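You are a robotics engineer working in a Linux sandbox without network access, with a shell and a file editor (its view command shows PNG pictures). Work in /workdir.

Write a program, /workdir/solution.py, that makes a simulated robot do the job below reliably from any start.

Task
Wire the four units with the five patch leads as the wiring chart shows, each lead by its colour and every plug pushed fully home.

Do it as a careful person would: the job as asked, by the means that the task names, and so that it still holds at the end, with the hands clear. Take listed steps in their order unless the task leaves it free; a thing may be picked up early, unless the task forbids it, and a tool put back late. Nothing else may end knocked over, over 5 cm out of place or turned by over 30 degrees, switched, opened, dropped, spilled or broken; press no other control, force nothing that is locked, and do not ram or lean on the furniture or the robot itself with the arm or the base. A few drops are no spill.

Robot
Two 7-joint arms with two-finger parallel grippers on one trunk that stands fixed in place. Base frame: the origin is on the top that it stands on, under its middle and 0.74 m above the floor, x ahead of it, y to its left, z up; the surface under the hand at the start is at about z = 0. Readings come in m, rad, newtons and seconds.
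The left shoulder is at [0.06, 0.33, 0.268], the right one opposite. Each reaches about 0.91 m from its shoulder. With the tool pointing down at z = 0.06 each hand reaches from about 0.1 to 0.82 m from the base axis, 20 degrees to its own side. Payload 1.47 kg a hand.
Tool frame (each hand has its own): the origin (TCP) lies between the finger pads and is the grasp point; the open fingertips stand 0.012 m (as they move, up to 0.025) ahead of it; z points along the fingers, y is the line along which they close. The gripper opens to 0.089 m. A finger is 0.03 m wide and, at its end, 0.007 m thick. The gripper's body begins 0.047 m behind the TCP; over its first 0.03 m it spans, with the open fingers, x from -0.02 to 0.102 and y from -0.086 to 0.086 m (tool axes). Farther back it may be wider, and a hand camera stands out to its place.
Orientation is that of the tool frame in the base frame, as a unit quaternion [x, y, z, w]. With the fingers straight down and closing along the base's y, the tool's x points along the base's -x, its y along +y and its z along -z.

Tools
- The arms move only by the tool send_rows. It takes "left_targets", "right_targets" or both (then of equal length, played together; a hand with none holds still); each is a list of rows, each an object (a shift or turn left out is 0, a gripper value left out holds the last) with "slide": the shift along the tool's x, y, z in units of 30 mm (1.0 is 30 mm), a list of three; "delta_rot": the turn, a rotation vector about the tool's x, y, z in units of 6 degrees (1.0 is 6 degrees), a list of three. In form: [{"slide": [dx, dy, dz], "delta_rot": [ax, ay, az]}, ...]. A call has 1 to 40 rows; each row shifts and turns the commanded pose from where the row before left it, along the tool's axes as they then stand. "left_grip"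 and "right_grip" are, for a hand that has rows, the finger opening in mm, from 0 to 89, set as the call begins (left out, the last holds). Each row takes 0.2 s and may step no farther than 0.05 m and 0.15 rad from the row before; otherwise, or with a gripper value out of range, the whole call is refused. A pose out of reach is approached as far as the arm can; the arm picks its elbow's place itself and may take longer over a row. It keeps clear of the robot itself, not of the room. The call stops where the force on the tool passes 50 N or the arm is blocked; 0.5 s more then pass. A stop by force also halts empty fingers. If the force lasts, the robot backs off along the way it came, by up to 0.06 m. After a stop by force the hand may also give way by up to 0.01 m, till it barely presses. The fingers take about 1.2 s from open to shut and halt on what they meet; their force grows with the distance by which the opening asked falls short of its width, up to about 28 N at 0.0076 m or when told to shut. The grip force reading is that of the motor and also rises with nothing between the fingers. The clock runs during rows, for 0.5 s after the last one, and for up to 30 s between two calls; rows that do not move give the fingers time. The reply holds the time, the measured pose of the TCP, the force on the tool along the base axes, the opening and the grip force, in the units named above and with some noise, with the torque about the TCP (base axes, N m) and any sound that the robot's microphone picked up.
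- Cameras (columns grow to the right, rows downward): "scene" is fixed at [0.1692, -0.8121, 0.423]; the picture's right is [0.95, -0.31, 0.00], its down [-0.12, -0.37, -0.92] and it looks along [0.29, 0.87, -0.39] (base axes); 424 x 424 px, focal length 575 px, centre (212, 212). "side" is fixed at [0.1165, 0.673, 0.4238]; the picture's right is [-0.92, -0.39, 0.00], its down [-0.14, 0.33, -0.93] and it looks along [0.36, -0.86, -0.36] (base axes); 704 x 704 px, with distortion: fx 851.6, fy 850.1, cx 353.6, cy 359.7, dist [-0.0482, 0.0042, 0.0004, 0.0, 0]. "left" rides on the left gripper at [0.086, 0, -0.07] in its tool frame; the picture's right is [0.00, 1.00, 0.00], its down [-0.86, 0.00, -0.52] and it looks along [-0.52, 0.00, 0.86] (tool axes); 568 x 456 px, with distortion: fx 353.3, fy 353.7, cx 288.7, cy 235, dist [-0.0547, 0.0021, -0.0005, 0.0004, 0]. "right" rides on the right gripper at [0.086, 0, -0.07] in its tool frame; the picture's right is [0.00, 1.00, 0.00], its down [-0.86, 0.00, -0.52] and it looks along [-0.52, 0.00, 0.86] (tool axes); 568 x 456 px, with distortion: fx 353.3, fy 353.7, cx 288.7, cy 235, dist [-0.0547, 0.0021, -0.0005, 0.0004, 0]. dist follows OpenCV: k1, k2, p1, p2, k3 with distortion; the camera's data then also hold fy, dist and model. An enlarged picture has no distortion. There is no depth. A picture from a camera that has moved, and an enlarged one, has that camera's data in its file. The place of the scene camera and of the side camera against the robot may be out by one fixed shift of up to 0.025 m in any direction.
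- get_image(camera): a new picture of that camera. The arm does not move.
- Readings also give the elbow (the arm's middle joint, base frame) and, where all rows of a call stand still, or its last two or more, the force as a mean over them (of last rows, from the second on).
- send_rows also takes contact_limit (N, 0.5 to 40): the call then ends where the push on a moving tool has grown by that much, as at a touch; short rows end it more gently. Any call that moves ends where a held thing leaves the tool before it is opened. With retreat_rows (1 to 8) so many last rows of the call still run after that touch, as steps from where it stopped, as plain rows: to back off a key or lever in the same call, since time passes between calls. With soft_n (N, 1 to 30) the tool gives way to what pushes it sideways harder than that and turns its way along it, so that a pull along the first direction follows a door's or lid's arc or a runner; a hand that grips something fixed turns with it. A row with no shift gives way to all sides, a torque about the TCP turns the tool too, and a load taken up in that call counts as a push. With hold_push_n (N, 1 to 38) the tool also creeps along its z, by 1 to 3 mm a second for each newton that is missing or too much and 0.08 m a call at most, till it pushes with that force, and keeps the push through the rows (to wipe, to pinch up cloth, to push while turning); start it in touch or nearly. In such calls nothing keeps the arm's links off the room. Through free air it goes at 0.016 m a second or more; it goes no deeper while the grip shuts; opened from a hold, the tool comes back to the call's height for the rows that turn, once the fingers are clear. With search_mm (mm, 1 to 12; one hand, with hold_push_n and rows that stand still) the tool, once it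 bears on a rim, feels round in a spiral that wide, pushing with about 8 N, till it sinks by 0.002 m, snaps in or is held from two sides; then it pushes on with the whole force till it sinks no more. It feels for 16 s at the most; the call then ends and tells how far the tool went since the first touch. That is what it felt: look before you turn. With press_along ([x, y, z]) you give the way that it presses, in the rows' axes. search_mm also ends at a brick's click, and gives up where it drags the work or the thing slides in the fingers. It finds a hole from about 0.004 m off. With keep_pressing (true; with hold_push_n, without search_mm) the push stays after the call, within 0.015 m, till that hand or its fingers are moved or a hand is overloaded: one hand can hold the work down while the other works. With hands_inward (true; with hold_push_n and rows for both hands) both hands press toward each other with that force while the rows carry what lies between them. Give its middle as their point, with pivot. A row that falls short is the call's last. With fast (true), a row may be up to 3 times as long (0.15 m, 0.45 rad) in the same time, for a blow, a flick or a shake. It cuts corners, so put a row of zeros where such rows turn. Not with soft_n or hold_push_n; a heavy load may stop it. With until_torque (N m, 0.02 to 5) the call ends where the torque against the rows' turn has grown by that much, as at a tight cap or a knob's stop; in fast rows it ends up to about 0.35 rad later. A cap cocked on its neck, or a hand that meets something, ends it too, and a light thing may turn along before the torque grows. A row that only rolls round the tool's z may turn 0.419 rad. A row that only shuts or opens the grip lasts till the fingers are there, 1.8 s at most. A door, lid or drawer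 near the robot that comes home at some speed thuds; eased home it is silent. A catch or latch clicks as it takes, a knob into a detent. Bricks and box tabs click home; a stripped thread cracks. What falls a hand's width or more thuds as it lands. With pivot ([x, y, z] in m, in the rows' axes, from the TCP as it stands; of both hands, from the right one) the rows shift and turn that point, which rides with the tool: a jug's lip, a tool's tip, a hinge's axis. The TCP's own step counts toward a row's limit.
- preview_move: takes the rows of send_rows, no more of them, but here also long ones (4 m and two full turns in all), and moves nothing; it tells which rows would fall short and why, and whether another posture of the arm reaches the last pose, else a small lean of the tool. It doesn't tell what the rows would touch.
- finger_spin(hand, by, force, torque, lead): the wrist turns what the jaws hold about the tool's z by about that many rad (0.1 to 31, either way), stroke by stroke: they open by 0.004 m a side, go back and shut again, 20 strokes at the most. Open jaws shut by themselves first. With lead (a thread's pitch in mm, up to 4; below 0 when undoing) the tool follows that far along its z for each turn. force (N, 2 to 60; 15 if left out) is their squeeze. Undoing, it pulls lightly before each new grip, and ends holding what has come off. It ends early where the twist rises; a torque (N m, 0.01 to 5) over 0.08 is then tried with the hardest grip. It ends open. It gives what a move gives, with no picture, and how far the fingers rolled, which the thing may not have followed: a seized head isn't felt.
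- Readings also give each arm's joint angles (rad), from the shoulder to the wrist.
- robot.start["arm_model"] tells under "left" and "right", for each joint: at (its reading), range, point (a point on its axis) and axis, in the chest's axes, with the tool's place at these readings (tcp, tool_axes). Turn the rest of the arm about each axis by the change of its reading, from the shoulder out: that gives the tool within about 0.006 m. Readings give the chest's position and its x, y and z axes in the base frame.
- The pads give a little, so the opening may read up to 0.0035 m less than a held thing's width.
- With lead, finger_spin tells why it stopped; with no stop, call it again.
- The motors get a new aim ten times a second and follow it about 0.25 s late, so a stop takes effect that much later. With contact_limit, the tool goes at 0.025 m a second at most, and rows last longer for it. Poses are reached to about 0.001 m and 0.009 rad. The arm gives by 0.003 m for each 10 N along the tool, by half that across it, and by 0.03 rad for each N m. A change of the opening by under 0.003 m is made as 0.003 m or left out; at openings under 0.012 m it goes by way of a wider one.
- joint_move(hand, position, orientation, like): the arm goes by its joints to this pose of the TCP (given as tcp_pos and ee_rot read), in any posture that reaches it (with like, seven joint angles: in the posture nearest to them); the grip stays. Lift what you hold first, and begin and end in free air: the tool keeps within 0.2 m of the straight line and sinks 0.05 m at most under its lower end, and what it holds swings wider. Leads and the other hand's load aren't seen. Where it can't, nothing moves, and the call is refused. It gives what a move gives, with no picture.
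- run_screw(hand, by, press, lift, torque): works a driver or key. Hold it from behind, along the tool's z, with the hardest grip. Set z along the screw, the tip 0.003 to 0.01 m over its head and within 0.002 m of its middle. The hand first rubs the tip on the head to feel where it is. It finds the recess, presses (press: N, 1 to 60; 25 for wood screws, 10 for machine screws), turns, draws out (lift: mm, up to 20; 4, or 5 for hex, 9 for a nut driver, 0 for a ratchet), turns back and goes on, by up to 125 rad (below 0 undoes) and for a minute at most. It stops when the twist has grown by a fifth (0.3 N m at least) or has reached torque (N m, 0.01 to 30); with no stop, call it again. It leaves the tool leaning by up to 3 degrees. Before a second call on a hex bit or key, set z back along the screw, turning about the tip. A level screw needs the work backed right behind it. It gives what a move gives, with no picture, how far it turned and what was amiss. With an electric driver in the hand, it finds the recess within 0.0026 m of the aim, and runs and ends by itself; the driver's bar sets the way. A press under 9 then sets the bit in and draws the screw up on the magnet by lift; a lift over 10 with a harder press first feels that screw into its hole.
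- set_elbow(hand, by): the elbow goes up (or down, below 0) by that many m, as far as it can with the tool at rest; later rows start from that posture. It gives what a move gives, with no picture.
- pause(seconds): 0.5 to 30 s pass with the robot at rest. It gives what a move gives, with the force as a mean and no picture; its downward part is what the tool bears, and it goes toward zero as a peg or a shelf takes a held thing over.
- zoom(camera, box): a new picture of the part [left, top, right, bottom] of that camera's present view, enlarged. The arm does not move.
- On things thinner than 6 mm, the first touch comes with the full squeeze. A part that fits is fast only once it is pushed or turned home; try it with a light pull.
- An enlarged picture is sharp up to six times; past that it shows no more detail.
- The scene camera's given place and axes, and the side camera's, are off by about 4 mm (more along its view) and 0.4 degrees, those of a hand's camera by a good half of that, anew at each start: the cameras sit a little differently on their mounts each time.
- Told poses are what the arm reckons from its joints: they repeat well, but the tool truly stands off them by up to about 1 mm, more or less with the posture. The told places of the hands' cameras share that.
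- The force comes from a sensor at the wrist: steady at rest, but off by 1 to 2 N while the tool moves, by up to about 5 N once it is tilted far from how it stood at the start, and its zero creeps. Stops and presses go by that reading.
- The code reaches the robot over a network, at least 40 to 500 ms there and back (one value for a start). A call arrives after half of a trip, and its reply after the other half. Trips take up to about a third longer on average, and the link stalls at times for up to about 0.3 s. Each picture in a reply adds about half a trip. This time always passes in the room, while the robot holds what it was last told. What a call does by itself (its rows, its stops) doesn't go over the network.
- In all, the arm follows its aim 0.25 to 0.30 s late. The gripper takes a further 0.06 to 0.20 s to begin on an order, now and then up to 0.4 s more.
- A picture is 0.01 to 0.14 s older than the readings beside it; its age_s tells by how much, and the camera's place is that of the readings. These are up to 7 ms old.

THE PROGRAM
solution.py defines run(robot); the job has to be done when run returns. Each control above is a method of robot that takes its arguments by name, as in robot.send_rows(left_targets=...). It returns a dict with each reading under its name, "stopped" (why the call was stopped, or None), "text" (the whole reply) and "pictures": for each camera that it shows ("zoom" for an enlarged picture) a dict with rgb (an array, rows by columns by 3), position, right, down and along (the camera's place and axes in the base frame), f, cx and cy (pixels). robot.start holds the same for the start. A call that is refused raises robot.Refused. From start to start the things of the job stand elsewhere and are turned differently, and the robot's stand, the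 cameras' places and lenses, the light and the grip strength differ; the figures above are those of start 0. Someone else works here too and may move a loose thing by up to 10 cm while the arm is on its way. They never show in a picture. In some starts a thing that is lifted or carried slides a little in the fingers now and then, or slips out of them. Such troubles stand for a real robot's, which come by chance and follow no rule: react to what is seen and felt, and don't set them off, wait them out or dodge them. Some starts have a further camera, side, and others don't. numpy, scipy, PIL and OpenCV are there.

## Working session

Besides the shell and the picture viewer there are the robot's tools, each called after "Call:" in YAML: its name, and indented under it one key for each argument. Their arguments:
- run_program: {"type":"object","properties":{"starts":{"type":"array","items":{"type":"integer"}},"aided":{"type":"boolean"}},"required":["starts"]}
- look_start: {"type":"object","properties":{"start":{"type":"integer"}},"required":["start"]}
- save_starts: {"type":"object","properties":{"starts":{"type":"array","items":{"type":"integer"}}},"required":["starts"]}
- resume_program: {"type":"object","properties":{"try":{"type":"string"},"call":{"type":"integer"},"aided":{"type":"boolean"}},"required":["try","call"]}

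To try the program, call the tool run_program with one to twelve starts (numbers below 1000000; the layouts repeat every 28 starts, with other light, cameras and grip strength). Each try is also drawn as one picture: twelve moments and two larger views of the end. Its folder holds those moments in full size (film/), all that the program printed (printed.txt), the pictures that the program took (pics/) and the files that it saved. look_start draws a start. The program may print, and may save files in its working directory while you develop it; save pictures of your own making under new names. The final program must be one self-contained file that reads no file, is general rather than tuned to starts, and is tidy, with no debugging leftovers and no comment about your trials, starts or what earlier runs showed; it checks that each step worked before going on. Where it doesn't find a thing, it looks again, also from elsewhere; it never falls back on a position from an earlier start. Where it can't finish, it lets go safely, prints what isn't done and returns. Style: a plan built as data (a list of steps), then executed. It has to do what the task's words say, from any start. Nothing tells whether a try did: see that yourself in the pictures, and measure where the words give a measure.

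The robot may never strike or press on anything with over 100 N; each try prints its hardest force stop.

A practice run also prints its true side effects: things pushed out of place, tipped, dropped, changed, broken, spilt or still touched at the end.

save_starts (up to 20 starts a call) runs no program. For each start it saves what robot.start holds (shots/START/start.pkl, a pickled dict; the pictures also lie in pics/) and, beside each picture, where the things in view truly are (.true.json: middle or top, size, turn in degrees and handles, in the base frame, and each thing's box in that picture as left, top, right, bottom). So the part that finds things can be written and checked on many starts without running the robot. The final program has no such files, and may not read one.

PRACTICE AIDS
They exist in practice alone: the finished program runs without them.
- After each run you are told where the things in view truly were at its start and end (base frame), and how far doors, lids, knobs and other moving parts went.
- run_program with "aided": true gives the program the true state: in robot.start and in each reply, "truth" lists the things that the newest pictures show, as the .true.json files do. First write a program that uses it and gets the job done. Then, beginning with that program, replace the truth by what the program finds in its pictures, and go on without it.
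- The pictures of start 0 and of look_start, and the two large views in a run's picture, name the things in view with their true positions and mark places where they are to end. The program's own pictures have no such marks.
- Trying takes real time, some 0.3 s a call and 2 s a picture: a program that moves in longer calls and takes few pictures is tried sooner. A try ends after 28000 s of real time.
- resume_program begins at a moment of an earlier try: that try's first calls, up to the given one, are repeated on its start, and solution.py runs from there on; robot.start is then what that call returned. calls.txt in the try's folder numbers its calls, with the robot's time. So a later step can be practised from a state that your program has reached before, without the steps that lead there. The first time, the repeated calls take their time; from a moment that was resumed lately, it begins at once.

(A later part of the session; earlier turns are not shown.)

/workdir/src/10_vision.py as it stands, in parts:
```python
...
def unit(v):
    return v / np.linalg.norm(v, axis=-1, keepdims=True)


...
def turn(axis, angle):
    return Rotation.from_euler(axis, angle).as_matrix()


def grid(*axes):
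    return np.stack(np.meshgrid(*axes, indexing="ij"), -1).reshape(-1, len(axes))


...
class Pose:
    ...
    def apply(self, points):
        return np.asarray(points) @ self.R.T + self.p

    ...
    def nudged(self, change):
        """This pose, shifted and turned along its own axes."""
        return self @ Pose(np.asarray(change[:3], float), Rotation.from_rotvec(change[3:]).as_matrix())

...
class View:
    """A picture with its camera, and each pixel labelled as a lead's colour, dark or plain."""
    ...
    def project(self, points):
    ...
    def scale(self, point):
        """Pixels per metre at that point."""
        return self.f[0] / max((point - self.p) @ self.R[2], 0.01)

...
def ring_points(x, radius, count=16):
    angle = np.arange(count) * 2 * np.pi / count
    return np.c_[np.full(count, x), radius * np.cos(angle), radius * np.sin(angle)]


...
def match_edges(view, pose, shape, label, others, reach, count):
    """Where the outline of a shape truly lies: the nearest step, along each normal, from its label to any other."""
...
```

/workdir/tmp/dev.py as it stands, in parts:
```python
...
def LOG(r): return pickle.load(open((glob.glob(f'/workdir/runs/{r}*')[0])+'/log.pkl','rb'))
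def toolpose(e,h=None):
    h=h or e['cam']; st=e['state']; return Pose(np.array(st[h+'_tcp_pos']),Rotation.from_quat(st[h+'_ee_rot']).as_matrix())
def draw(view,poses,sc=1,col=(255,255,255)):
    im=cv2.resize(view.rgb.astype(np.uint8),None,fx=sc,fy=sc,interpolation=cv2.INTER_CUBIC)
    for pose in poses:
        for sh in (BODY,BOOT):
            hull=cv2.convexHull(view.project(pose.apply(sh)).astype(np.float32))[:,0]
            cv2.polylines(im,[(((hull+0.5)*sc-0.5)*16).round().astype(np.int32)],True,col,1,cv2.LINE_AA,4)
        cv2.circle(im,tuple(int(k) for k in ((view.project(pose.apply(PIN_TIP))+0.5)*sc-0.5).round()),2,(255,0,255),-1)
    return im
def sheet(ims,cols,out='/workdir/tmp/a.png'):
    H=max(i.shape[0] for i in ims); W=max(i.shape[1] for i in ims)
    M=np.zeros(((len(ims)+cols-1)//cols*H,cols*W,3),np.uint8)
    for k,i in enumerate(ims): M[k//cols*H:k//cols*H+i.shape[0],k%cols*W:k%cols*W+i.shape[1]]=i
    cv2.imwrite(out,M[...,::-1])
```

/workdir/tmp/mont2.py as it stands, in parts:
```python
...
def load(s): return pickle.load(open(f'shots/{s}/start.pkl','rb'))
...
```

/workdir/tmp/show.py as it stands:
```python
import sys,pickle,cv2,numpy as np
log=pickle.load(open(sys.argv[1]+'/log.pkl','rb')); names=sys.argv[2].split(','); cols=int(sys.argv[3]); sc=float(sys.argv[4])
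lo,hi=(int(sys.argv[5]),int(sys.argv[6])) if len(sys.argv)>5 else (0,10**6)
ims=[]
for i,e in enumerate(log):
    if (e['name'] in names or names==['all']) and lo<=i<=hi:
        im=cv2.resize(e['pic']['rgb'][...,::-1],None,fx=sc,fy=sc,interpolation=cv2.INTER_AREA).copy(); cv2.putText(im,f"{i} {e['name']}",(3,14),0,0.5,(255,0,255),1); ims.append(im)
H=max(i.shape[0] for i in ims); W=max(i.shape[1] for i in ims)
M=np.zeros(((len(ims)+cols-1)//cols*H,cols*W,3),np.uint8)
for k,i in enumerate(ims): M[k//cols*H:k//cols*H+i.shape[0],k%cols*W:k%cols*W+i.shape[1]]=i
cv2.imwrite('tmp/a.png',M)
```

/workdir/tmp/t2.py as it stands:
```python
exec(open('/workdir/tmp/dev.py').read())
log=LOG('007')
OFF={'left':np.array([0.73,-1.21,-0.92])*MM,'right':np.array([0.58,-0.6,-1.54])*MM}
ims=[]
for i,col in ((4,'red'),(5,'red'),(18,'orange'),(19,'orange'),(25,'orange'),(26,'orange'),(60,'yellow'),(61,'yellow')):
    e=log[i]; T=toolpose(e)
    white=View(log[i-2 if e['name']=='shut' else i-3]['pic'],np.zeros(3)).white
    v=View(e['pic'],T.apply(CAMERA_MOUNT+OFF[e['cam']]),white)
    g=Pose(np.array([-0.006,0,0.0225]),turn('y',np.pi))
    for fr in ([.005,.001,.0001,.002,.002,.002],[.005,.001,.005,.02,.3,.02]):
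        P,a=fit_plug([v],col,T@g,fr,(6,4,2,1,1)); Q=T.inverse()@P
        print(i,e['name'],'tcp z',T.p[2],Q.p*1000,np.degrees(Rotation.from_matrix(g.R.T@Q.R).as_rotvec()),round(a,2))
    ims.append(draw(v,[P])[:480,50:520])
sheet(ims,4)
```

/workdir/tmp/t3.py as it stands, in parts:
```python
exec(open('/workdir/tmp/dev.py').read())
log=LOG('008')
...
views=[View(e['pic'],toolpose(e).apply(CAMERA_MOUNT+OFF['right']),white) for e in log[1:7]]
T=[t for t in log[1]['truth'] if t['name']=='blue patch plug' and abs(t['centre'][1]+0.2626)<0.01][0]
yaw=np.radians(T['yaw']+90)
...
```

View /workdir/tmp/a.png

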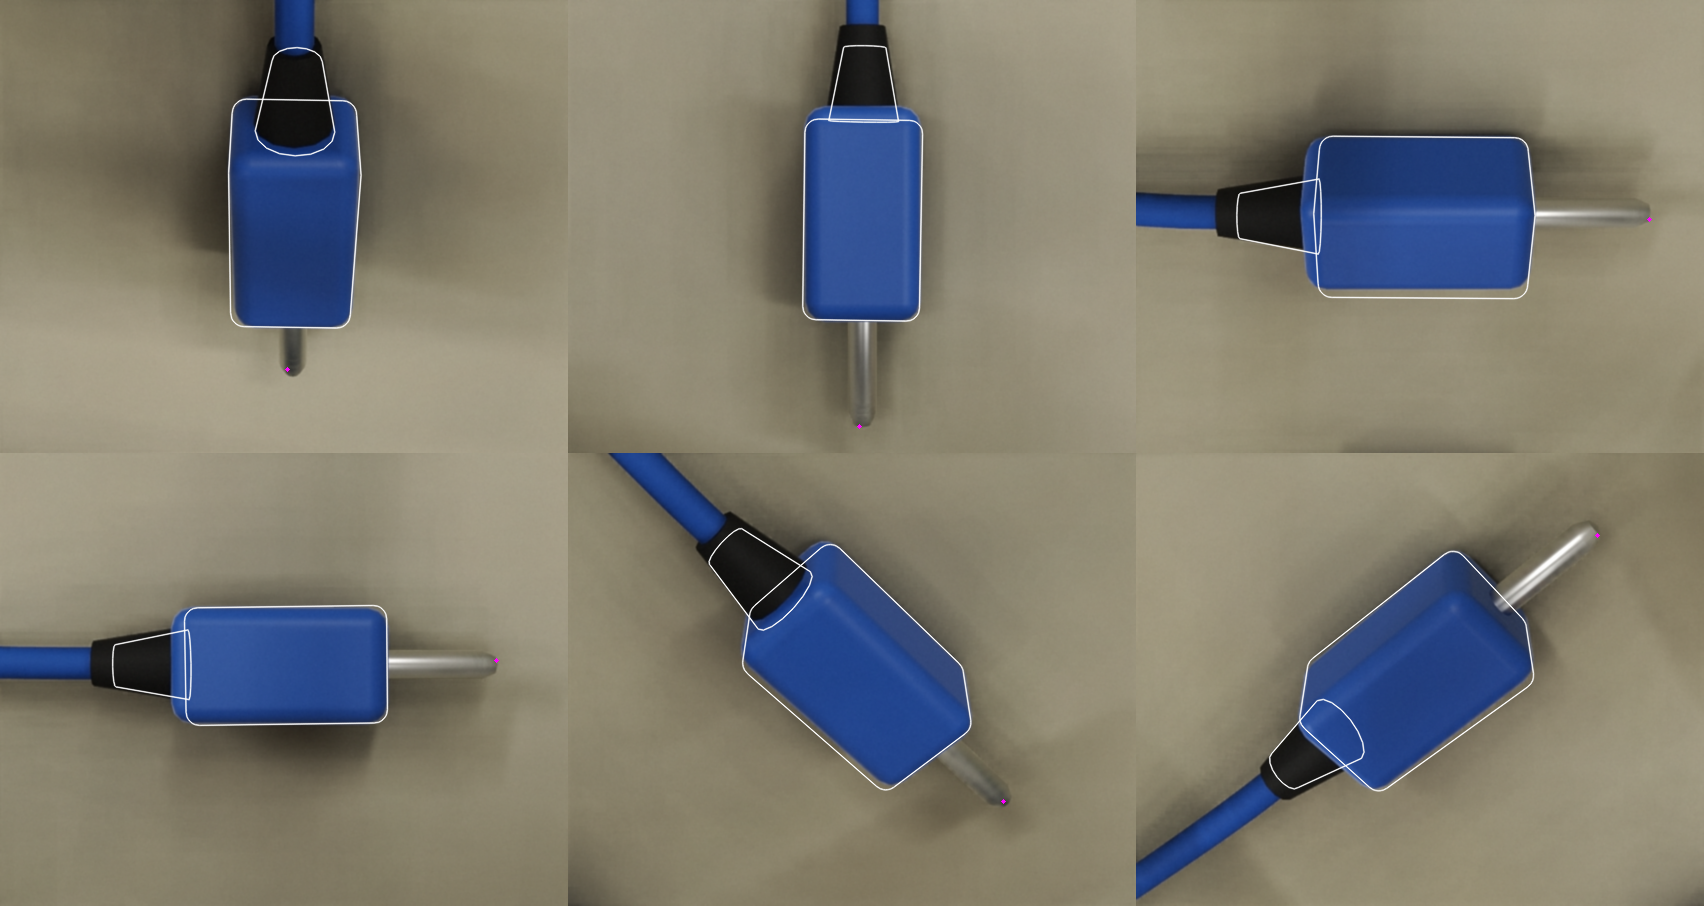

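```bash
cd /workdir && cat > tmp/t4.py <<'E'
exec(open('/workdir/tmp/dev.py').read())
log=LOG('008')
OFF=np.array([0.58,-0.6,-1.54])*MM
white=View(log[0]['pic'],np.zeros(3)).white
Ts=[toolpose(e) for e in log[1:7]]
views=[View(e['pic'],toolpose(e).apply(CAMERA_MOUNT+OFF),white) for e in log[1:7]]
R0=[v.R.copy() for v in views]
T=[t for t in log[1]['truth'] if t['name']=='blue patch plug' and abs(t['centre'][1]+0.2626)<0.01][0]
yaw=np.radians(T['yaw']+90)
g=Pose(np.array(T['centre']),turn('z',yaw)).nudged([-0.003,0,0,0,0,0])
def shapes(x):
    global BODY_HALF,BODY_ROUND
    BODY_HALF=np.array([x[0],x[1],x[1]])*MM; BODY_ROUND=x[2]*MM
    around = unit(grid(*[np.linspace(0, 1, 4)] * 3)[1:])
    corner = BODY_HALF - BODY_ROUND + BODY_ROUND * around
    body=np.vstack([corner * signs for signs in itertools.product((-1, 1), repeat=3)])
    boot=np.vstack([ring_points(-x[0]*MM,x[3]*MM,32),ring_points(-(x[0]+x[5])*MM,x[4]*MM,32)])
    return body,boot
def setup(x):
    pose=g.nudged(np.r_[x[6:9]*MM,0,0,np.radians(x[9])])
    for k,(v,Tt) in enumerate(zip(views,Ts)):
        v.p=Tt.apply(CAMERA_MOUNT+OFF+x[10:13]*MM)+x[16+3*k:19+3*k]*MM
        v.R=R0[k]@Tt.R@Rotation.from_rotvec(np.radians(x[13:16])).as_matrix().T@Tt.R.T
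    return pose
def sd(hull,pts):
    a=hull; b=np.roll(hull,-1,0); e=b-a; L=np.linalg.norm(e,axis=1); ok=L>1e-3; a,e,L=a[ok],e[ok],L[ok]
    n=e[:,::-1]*[1,-1]/L[:,None]; n*=np.sign(((a-hull.mean(0))*n).sum(1))[:,None]
    return ((pts[:,None]-a[None])*n[None]).sum(2).max(1)
from scipy.spatial import ConvexHull
x=np.r_[13,6.8,1.8,4.3,3,10,np.zeros(10+18)]
for it in range(4):
    body,boot=shapes(x); pose=setup(x); M=[]
    for v in views:
        M.append((match_edges(v,pose,body,COLOURS.index('blue'),boot,(2.5 if it==0 else 1)*MM,200)[2],match_edges(v,pose,boot,DARK,body*0.95,(2.5 if it==0 else 1)*MM,80)[2]))
    def f(x):
        body,boot=shapes(x); pose=setup(x); r=[]
        for v,m in zip(views,M):
            for sh,e in zip((body,boot),m):
                px=v.project(pose.apply(sh)); r.append(sd(px[ConvexHull(px).vertices],e)/v.scale(pose.p)/MM/0.1)
        return np.r_[np.concatenate(r),x[10:13]/1,x[13:16]/0.3,x[16:]/0.3]
    r=least_squares(f,x,loss='soft_l1',diff_step=None,x_scale=1); x=r.x
    print(x[:6],x[6:10],x[10:16],x[16:].reshape(6,3).round(1).tolist(),np.median(abs(r.fun))*0.1)
BODY,BOOT=shapes(x); pose=setup(x); PIN_TIP=np.array([x[0]+14,0,0])*MM
sheet([draw(v,[pose]) for v in views],3)
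E
python3 tmp/t4.py
```

```text
Traceback (most recent call last):
  File "/workdir/tmp/t4.py", line 41, in <module>
    r=least_squares(f,x,loss='soft_l1',diff_step=None,x_scale=1); x=r.x
  File "/workdir/tmp/t4.py", line 39, in f
    px=v.project(pose.apply(sh)); r.append(sd(px[ConvexHull(px).vertices],e)/v.scale(pose.p)/MM/0.1)
                                                 ~~~~~~~~~~^^^^
  File "scipy/spatial/_qhull.pyx", line 2492, in scipy.spatial._qhull.ConvexHull.__init__
  File "scipy/spatial/_qhull.pyx", line 356, in scipy.spatial._qhull._Qhull.__init__
scipy.spatial._qhull.QhullError: QH6154 Qhull precision error: Initial simplex is flat (facet 1 is coplanar with the interior point)

While executing:  | qhull i Qt
Options selected for Qhull 2020.2.r 2020/08/31:
  run-id 645814572  incidence  Qtriangulate  _pre-merge  _zero-centrum
  _max-width 2e+03  Error-roundoff 1.8e-12  _one-merge 8.8e-12
  _near-inside 4.4e-11  Visible-distance 3.5e-12  U-max-coplanar 3.5e-12
  Width-outside 7.1e-12  _wide-facet 2.1e-11  _maxoutside 1.1e-11

The input to qhull appears to be less than 2 dimensional, or a
computation has overflowed.

Qhull could not construct a clearly convex simplex from points:
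- p1(v3): -1e+03 2.1e+03
- p16(v2): 9.2e+02 2.1e+03
- p0(v1): -1.1e+03 2.1e+03

The center point is coplanar with a facet, or a vertex is coplanar
with a neighboring facet.  The maximum round off error for
computing distances is 1.8e-12.  The center point, facets and distances
to the center point are as follows:

center point   -394.2     2067

facet p16 p0 distance=    0
facet p1 p0 distance=    0
facet p1 p16 distance=    0

These points either have a maximum or minimum x-coordinate, or
they maximize the determinant for k coordinates.  Trial points
are first selected from points that maximize a coordinate.

The min and max coordinates for each dimension are:
  0:     -1063     923.2  difference= 1987
  1:      2067      2067  difference=    0

If the input should be full dimensional, you have several options that
may determine an initial simplex:
  - use 'QJ'  to joggle the input and make it full dimensional
  - use 'QbB' to scale the points to the unit cube
  - use 'QR0' to randomly rotate the input for different maximum points
  - use 'Qs'  to search all points for the initial simplex
  - use 'En'  to specify a maximum roundoff error less than 1.8e-12.
  - trace execution with 'T3' to see the determinant for each point.

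If the input is lower dimensional:
  - use 'QJ' to joggle the input and make it full dimensional
  - use 'Qbk:0Bk:0' to delete coordinate k from the input.  You should
    pick the coordinate with the least range.  The hull will have the
    correct topology.
  - determine the flat containing the points, rotate the points
    into a coordinate plane, and delete the other coordinates.
  - add one or more points to make the input full dimensional.
```

View /workdir/tmp/a.png

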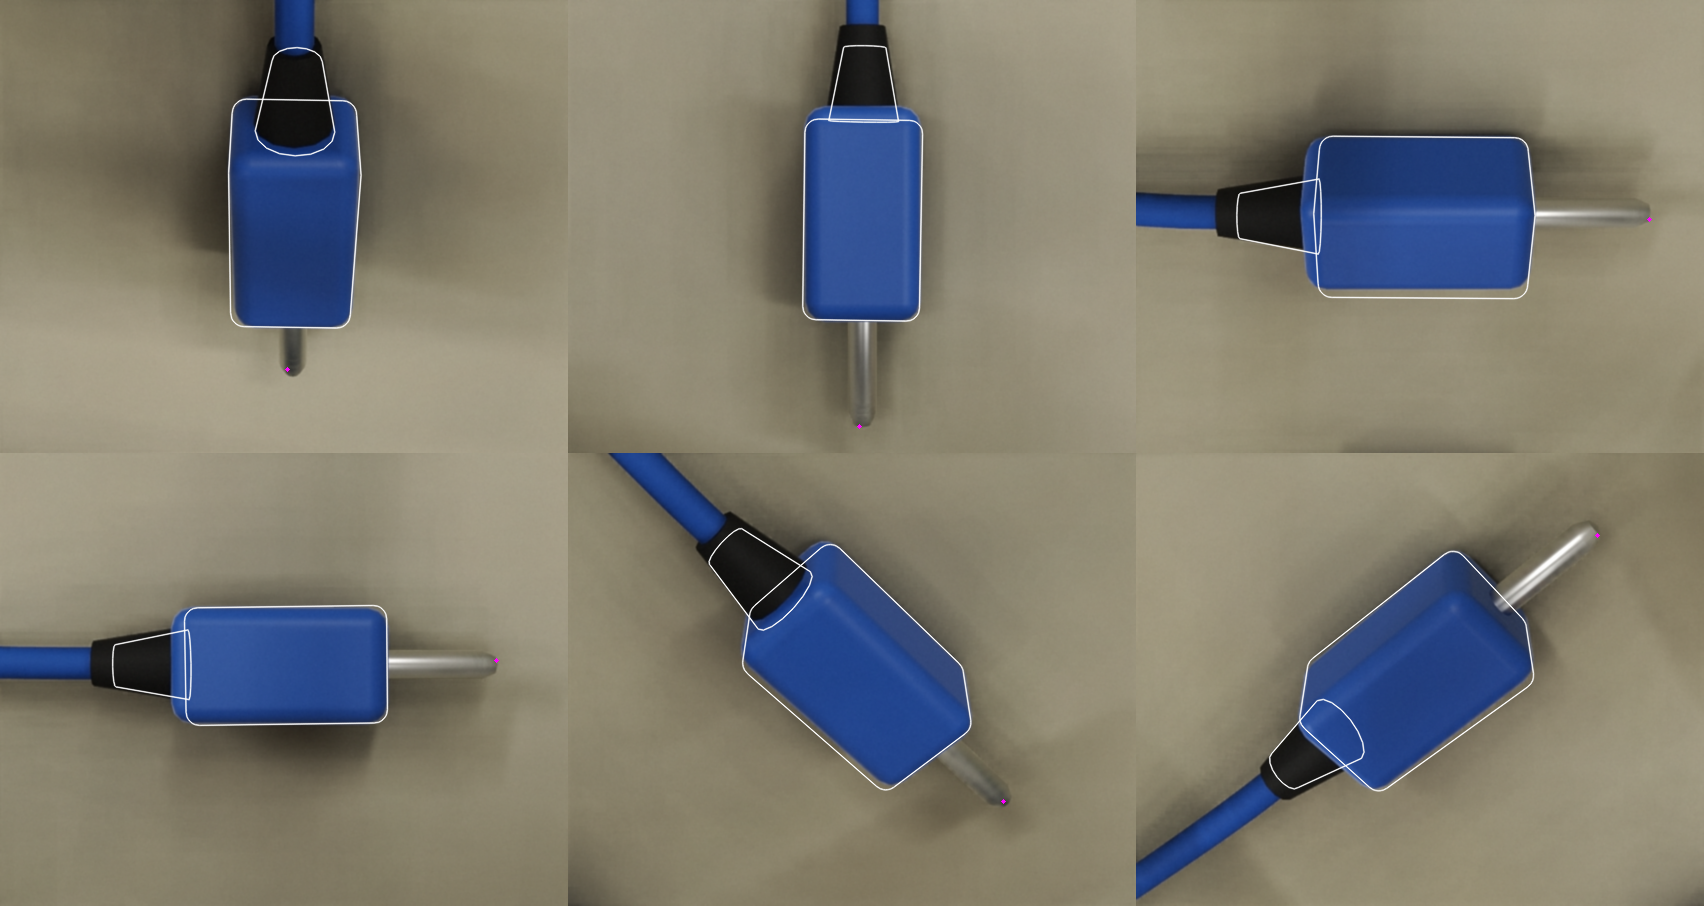

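```bash
cd /workdir && sed -i "s|r=least_squares(f,x,loss='soft_l1',diff_step=None,x_scale=1); x=r.x|r=least_squares(f,x,loss='soft_l1',bounds=(x-1.5,x+1.5)); x=r.x|" tmp/t4.py && python3 tmp/t4.py 2>&1 | tail -8
```

```text
[12.6   6.72  2.39  4.26  2.73  9.64] [-0.38  0.47  1.5   0.31] [-1.5   0.29  1.5   0.32 -0.36 -0.27] [[0.7, 0.2, -0.0], [-0.3, -0.2, -0.3], [0.4, -0.5, 0.2], [-0.5, 0.3, -0.1], [0.0, 0.1, 0.2], [-0.1, -0.0, -0.1]] 0.02920250758330128
[12.48  6.66  2.36  4.22  2.71  9.62] [-0.38  0.38  0.97  0.26] [-2.39  0.04  3.    0.22 -0.33 -0.26] [[0.4, 0.0, 0.0], [-0.2, -0.2, -0.2], [0.4, -0.2, 0.3], [-0.4, 0.1, -0.2], [-0.1, 0.2, 0.2], [0.1, 0.0, -0.0]] 0.0272865538377835
[12.32  6.57  2.33  4.16  2.68  9.49] [-0.37  0.35  1.05  0.26] [-3.34  0.11  4.5   0.25 -0.32 -0.25] [[0.4, 0.0, 0.0], [-0.3, -0.2, -0.3], [0.4, -0.2, 0.3], [-0.4, 0.1, -0.2], [-0.1, 0.2, 0.2], [0.1, 0.0, -0.0]] 0.026990246487575465
[12.16  6.49  2.29  4.11  2.64  9.38] [-0.36  0.34  1.03  0.26] [-4.23  0.07  6.    0.24 -0.33 -0.25] [[0.3, 0.0, 0.1], [-0.3, -0.2, -0.4], [0.4, -0.2, 0.3], [-0.4, 0.1, -0.3], [-0.1, 0.2, 0.2], [0.1, 0.0, 0.0]] 0.026704388443268025
```

View /workdir/tmp/a.png

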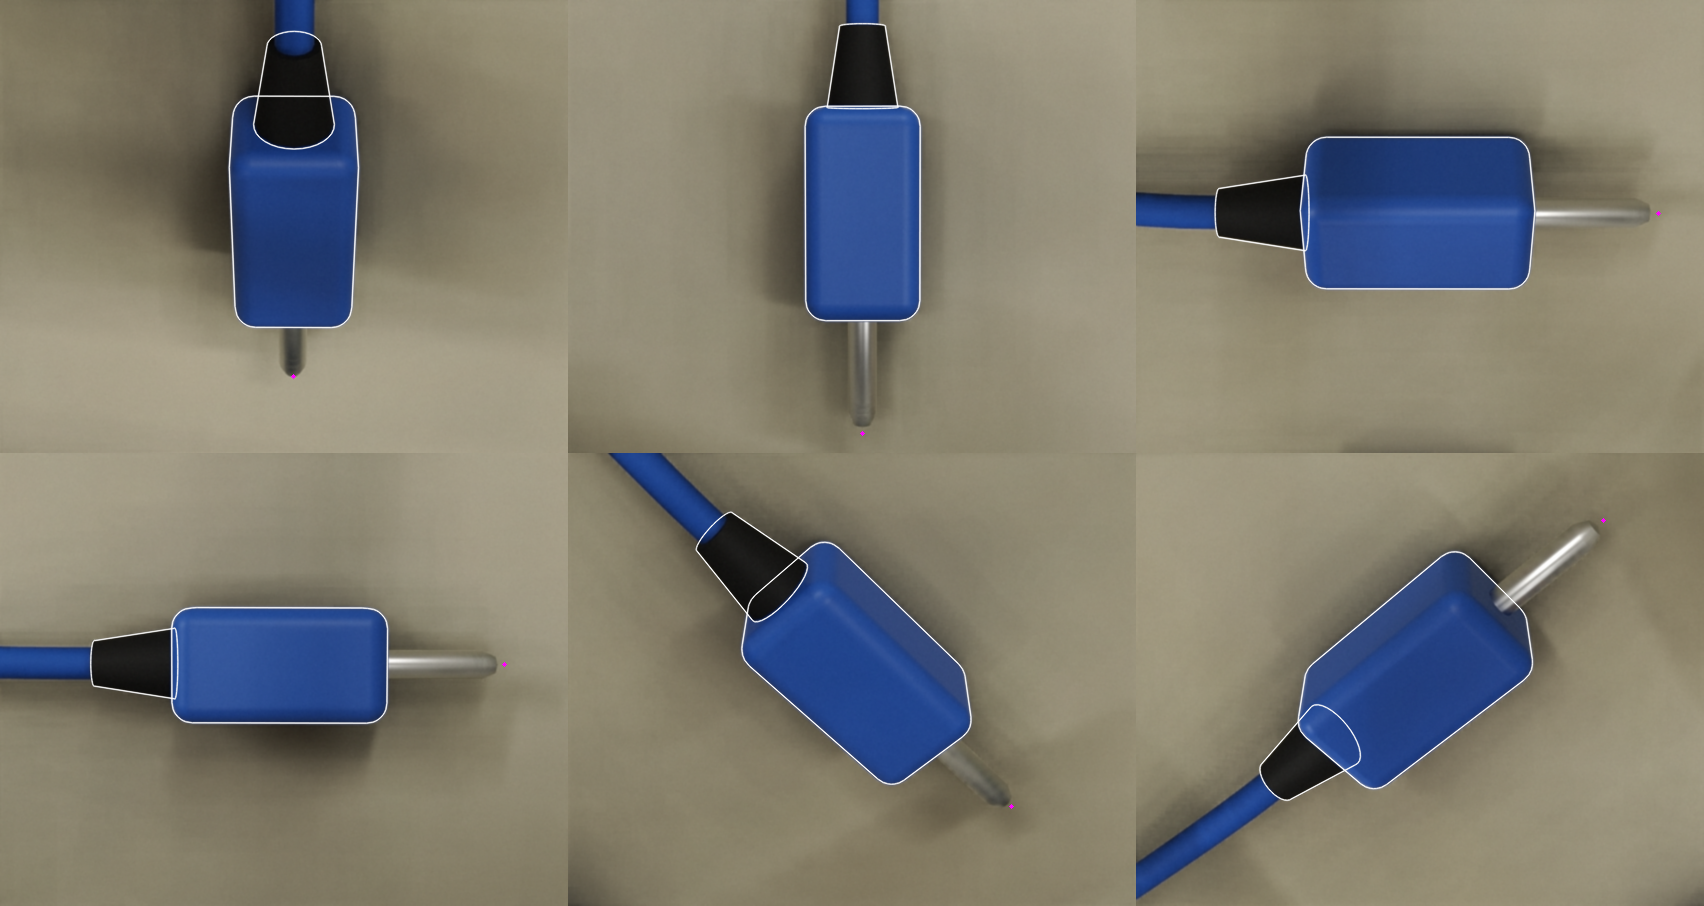

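```bash
cd /workdir && sed -i 's/^BODY_HALF = .*/BODY_HALF = np.array([13.0, 7.0, 7.0]) * MM/; s/^BODY_ROUND = .*/BODY_ROUND = 2.5 * MM/; s/^BOOT_LENGTH = .*/BOOT_LENGTH = 10 * MM/; s/^BOOT_RADII = .*/BOOT_RADII = (4.45 * MM, 2.8 * MM)/' src/10_vision.py && python3 tmp/t2.py
```

```text
4 shut tcp z 0.0296 [-3.26 -0.15 22.57] [-0.05  0.05  0.15] 0.86
4 shut tcp z 0.0296 [-2.69 -0.06 21.63] [-0.85  4.18  0.92] 0.89
5 pre tcp z 0.0583 [ 0.55 -0.08 22.58] [0.01 0.04 0.  ] 0.8
5 pre tcp z 0.0583 [-2.06 -0.12 25.02] [ 0.41 -0.38 -0.28] 0.76
18 shut tcp z 0.0296 [-4.29  0.01 22.51] [-0.03  0.02  0.07] 0.65
18 shut tcp z 0.0296 [-0.48 -0.85 17.89] [-0.78 10.28 -4.34] 0.73
19 pre tcp z 0.0587 [-4.59 -0.36 22.54] [ 0.03  0.05 -0.02] 0.65
19 pre tcp z 0.0587 [ 0.28 -0.25 16.72] [-0.23 12.64  0.33] 0.76
25 shut tcp z 0.0293 [-3.66 -0.1  22.51] [-0.    0.03 -0.03] 0.68
25 shut tcp z 0.0293 [-1.2  -0.84 19.43] [-0.36  7.47 -4.62] 0.81
26 pre tcp z 0.058 [-3.61 -0.08 22.51] [ 0.01  0.04 -0.01] 0.64
26 pre tcp z 0.058 [-0.42 -0.04 18.68] [-0.1   8.68  0.51] 0.7
60 shut tcp z 0.0293 [-4.15 -0.21 22.52] [ 0.02  0.05 -0.05] 0.59
60 shut tcp z 0.0293 [ 0.85 -0.25 16.49] [-0.14 13.26 -0.6 ] 0.75
61 pre tcp z 0.0581 [-4.71 -0.36 22.54] [ 0.02  0.05 -0.05] 0.57
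61 pre tcp z 0.0581 [-0.43 -0.15 17.67] [0.16 9.61 0.53] 0.7
```

View /workdir/tmp/a.png

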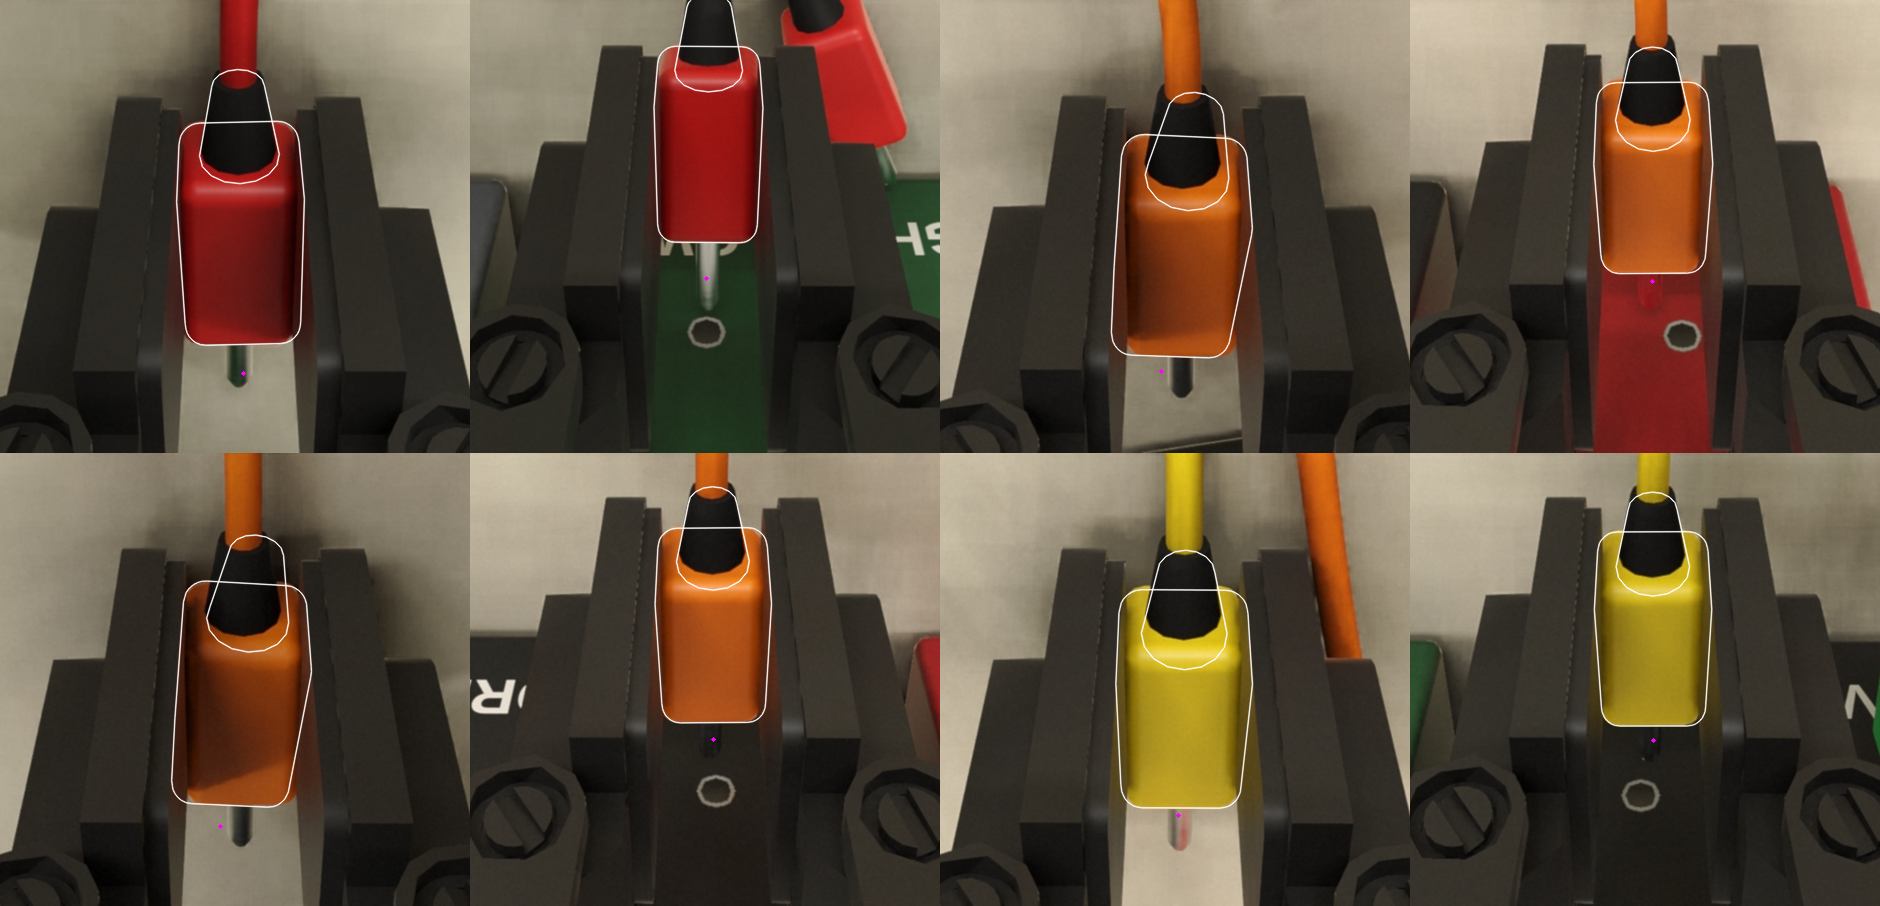

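```bash
cd /workdir && cat > tmp/t5.py <<'E'
import json,glob,numpy as np
for s in range(28):
    T={}
    for f in glob.glob(f'shots/{s}/pics/*.true.json'):
        d=json.load(open(f)); d=d if isinstance(d,list) else d.get('things',d)
        for t in d: T[(t['name'],tuple(t.get('centre',t.get('top',[]))))]=t
    if s==0:
        for t in T.values():
            if 'patch' not in t['name']: print({k:v for k,v in t.items() if k!='box'})
    ye=sorted([(t['centre'][0],t['centre'][1],round(t['yaw']+90)) for t in T.values() if t['name']=='yellow patch plug'],key=lambda a:-a[1])
    print(s,ye,[(t['name'][:9],t['centre'][:2]) for t in T.values() if 'patch' not in t['name'] and 'nut' not in t['name']])
E
python3 tmp/t5.py
```

```text
{'name': 'wiring chart', 'centre': [0.647, -0.05, 0.148], 'size': [0.42, 0.19, 0.295], 'yaw': -90.0, 'tilt': 0, 'foot_top_z': [0.0, 0.295]}
0 [(0.349, 0.201, 5), (0.355, 0.135, 5)] [('wiring ch', [0.647, -0.05])]
1 [(0.476, 0.288, 33), (0.512, 0.233, 33)] [('small par', [0.575, 0.258])]
2 [(0.498, 0.302, -23), (0.472, 0.242, -23)] [('small par', [0.575, 0.258])]
3 [(0.373, 0.205, 1), (0.374, 0.138, 2)] [('wiring ch', [0.647, -0.05])]
4 [(0.374, 0.193, -34), (0.337, 0.138, -34)] [('wiring ch', [0.647, -0.05])]
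5 [(0.383, 0.21, -20), (0.36, 0.148, -20)] [('small par', [0.575, 0.258])]
6 [(0.383, 0.292, -2), (0.381, 0.226, -2)] [('wiring ch', [0.595, -0.043])]
7 [(0.414, 0.233, -14), (0.398, 0.169, -14)] [('small par', [0.575, 0.258])]
8 [(0.386, 0.27, -17), (0.366, 0.207, -17)] [('small par', [0.575, 0.258])]
9 [(0.385, 0.225, 4), (0.389, 0.159, 4)] [('wiring ch', [0.64, -0.038])]
10 [(0.307, 0.135, 27), (0.338, 0.076, 27)] [('small par', [0.575, 0.258])]
11 [(0.403, 0.283, 19), (0.425, 0.22, 19)] [('small par', [0.575, 0.258])]
12 [(0.439, 0.227, -26), (0.411, 0.167, -26)] [('wiring ch', [0.647, -0.05])]
13 [(0.329, 0.214, -6), (0.322, 0.148, -6)] [('small par', [0.575, 0.258])]
14 [(0.498, 0.293, -7), (0.49, 0.227, -7)] [('small par', [0.575, 0.258])]
15 [(0.425, 0.26, -15), (0.407, 0.197, -15)] [('wiring ch', [0.647, -0.056])]
16 [(0.409, 0.262, -17), (0.389, 0.199, -17)] [('wiring ch', [0.647, -0.05])]
17 [(0.47, 0.3, -34), (0.434, 0.245, -34)] [('small par', [0.575, 0.258])]
18 [(0.398, 0.242, -26), (0.37, 0.182, -26)] [('wiring ch', [0.643, -0.069])]
19 [(0.329, 0.211, 3), (0.333, 0.145, 3)] [('wiring ch', [0.647, -0.05])]
20 [(0.358, 0.213, -2), (0.356, 0.147, -2)] [('small par', [0.575, 0.258])]
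21 [(0.377, 0.263, 11), (0.39, 0.198, 11)] [('wiring ch', [0.647, -0.046])]
22 [(0.302, 0.189, 28), (0.333, 0.131, 28)] [('wiring ch', [0.647, -0.05])]
23 [(0.496, 0.256, -6), (0.489, 0.191, -6)] [('wiring ch', [0.642, -0.1])]
24 [(0.374, 0.24, 22), (0.399, 0.179, 22)] [('small par', [0.575, 0.258])]
25 [(0.51, 0.237, -29), (0.478, 0.179, -29)] [('small par', [0.575, 0.208])]
26 [(0.411, 0.242, 23), (0.437, 0.182, 23)] [('small par', [0.575, 0.258])]
27 [(0.503, 0.302, -38), (0.463, 0.25, -38)] [('wiring ch', [0.643, -0.037])]
```

```bash
cd /workdir && python3 tmp/show.py runs/006_start0 top,front,chart 4 0.8 && python3 -c "
import pickle
for i,e in enumerate(pickle.load(open('runs/006_start0/log.pkl','rb'))): print(i,e['name'],e['cam'],e['state'][e['cam']+'_tcp_pos'] if e['cam'] in('left','right') else '',e['pic']['rgb'].shape)"
```

```text
0 fing left [0.2494, 0.2203, 0.1999] (453, 568, 3)
1 fing right [0.2498, -0.2201, 0.2002] (453, 568, 3)
2 top left [0.44, 0.2001, 0.1999] (456, 568, 3)
3 top right [0.4404, -0.2799, 0.1998] (456, 568, 3)
4 front left [0.3601, 0.0998, 0.1296] (456, 568, 3)
5 front right [0.3598, -0.2502, 0.1296] (456, 568, 3)
6 front right [0.3596, -0.1185, 0.1301] (456, 568, 3)
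7 front right [0.3603, -0.0006, 0.13] (456, 568, 3)
8 top right [0.4391, -0.0488, 0.1997] (456, 568, 3)
9 chart right [0.4002, -0.0505, 0.2596] (456, 568, 3)
```

View /workdir/tmp/a.png

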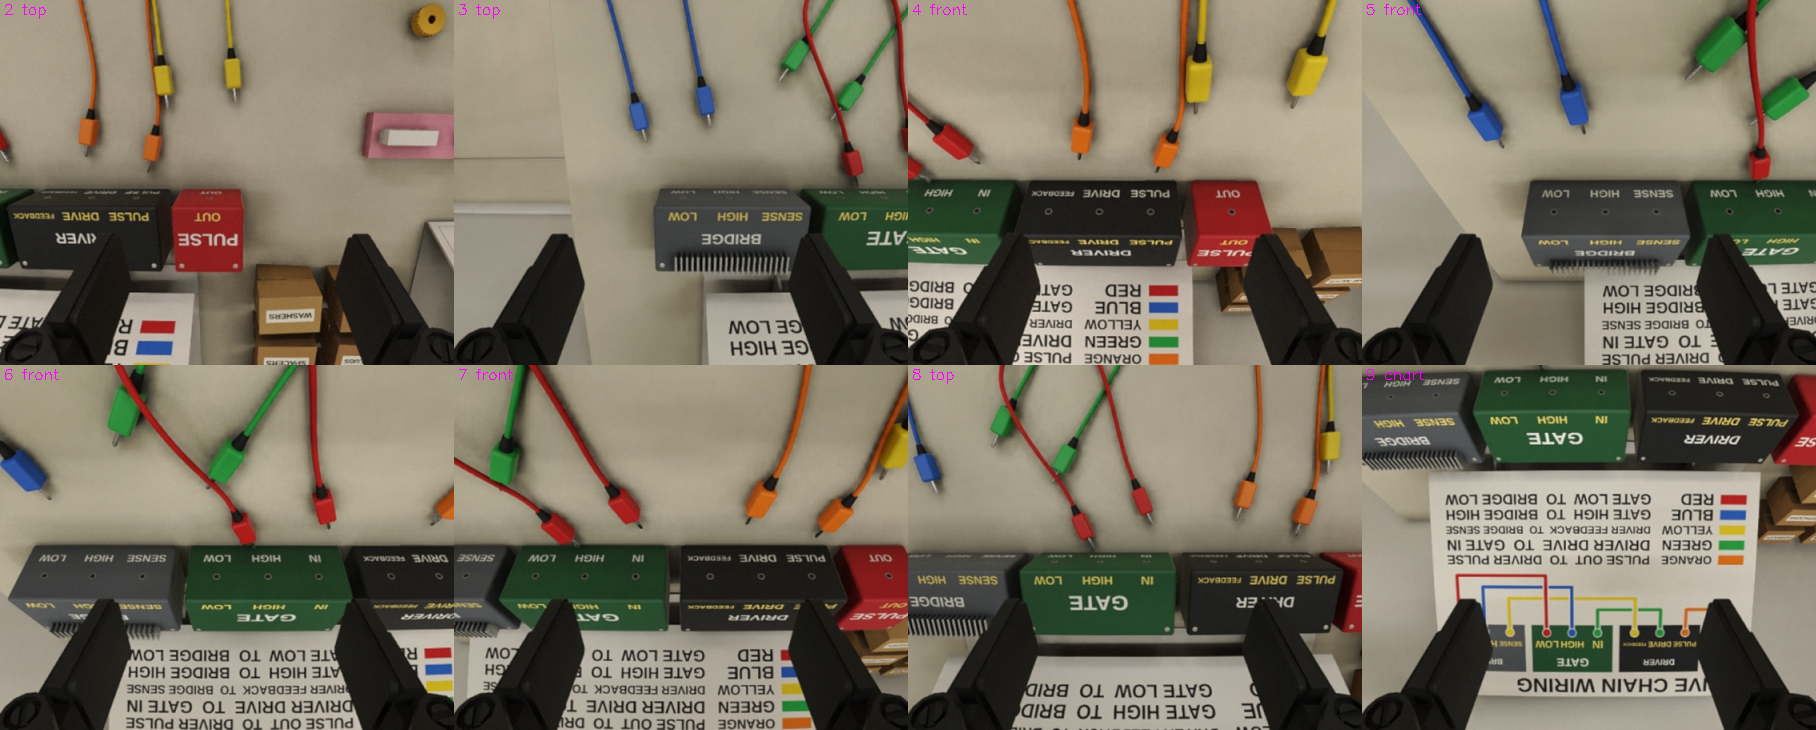

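```bash
cd /workdir && python3 - <<'E'
import json,glob,cv2,numpy as np,pickle
for s in (1,25):
  for f in glob.glob(f'shots/{s}/pics/*.true.json'):
    d=json.load(open(f)); d=d if isinstance(d,list) else d.get('things',d)
    for t in d:
        if 'patch' not in t['name']: print(s,f[-20:],{k:v for k,v in t.items() if k!='box'})
ims=[]
for s in (1,2,14,17,23,25,27,0):
    d=pickle.load(open(f'shots/{s}/start.pkl','rb'))
    ims.append(d['pictures']['left']['rgb'][::-1,::-1,::-1].copy()); cv2.putText(ims[-1],str(s),(5,450),0,0.8,(255,0,255),2)
cv2.imwrite('tmp/a.png',cv2.resize(np.vstack([np.hstack(ims[:4]),np.hstack(ims[4:])]),None,fx=0.8,fy=0.8,interpolation=cv2.INTER_AREA))
E
```

```text
1 s/000_side.true.json {'name': 'small parts carton', 'centre': [0.575, 0.258, 0.045], 'size': [0.062, 0.044, 0.03], 'yaw': -88.0, 'tilt': 0, 'foot_top_z': [0.03, 0.06]}
1 /000_scene.true.json {'name': 'small parts carton', 'centre': [0.575, 0.258, 0.045], 'size': [0.062, 0.044, 0.03], 'yaw': -88.0, 'tilt': 0, 'foot_top_z': [0.03, 0.06]}
1 /000_right.true.json {'name': 'small parts carton', 'centre': [0.575, 0.258, 0.045], 'size': [0.062, 0.044, 0.03], 'yaw': -88.0, 'tilt': 0, 'foot_top_z': [0.03, 0.06]}
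1 s/000_left.true.json {'name': 'small parts carton', 'centre': [0.575, 0.258, 0.045], 'size': [0.062, 0.044, 0.03], 'yaw': -88.0, 'tilt': 0, 'foot_top_z': [0.03, 0.06]}
25 s/000_side.true.json {'name': 'small parts carton', 'centre': [0.575, 0.208, 0.045], 'size': [0.062, 0.044, 0.03], 'yaw': -88.0, 'tilt': 0, 'foot_top_z': [0.03, 0.06]}
25 /000_scene.true.json {'name': 'small parts carton', 'centre': [0.575, 0.208, 0.045], 'size': [0.062, 0.044, 0.03], 'yaw': -88.0, 'tilt': 0, 'foot_top_z': [0.03, 0.06]}
25 /000_right.true.json {'name': 'small parts carton', 'centre': [0.575, 0.208, 0.045], 'size': [0.062, 0.044, 0.03], 'yaw': -88.0, 'tilt': 0, 'foot_top_z': [0.03, 0.06]}
25 s/000_left.true.json {'name': 'small parts carton', 'centre': [0.575, 0.208, 0.045], 'size': [0.062, 0.044, 0.03], 'yaw': -88.0, 'tilt': 0, 'foot_top_z': [0.03, 0.06]}
```

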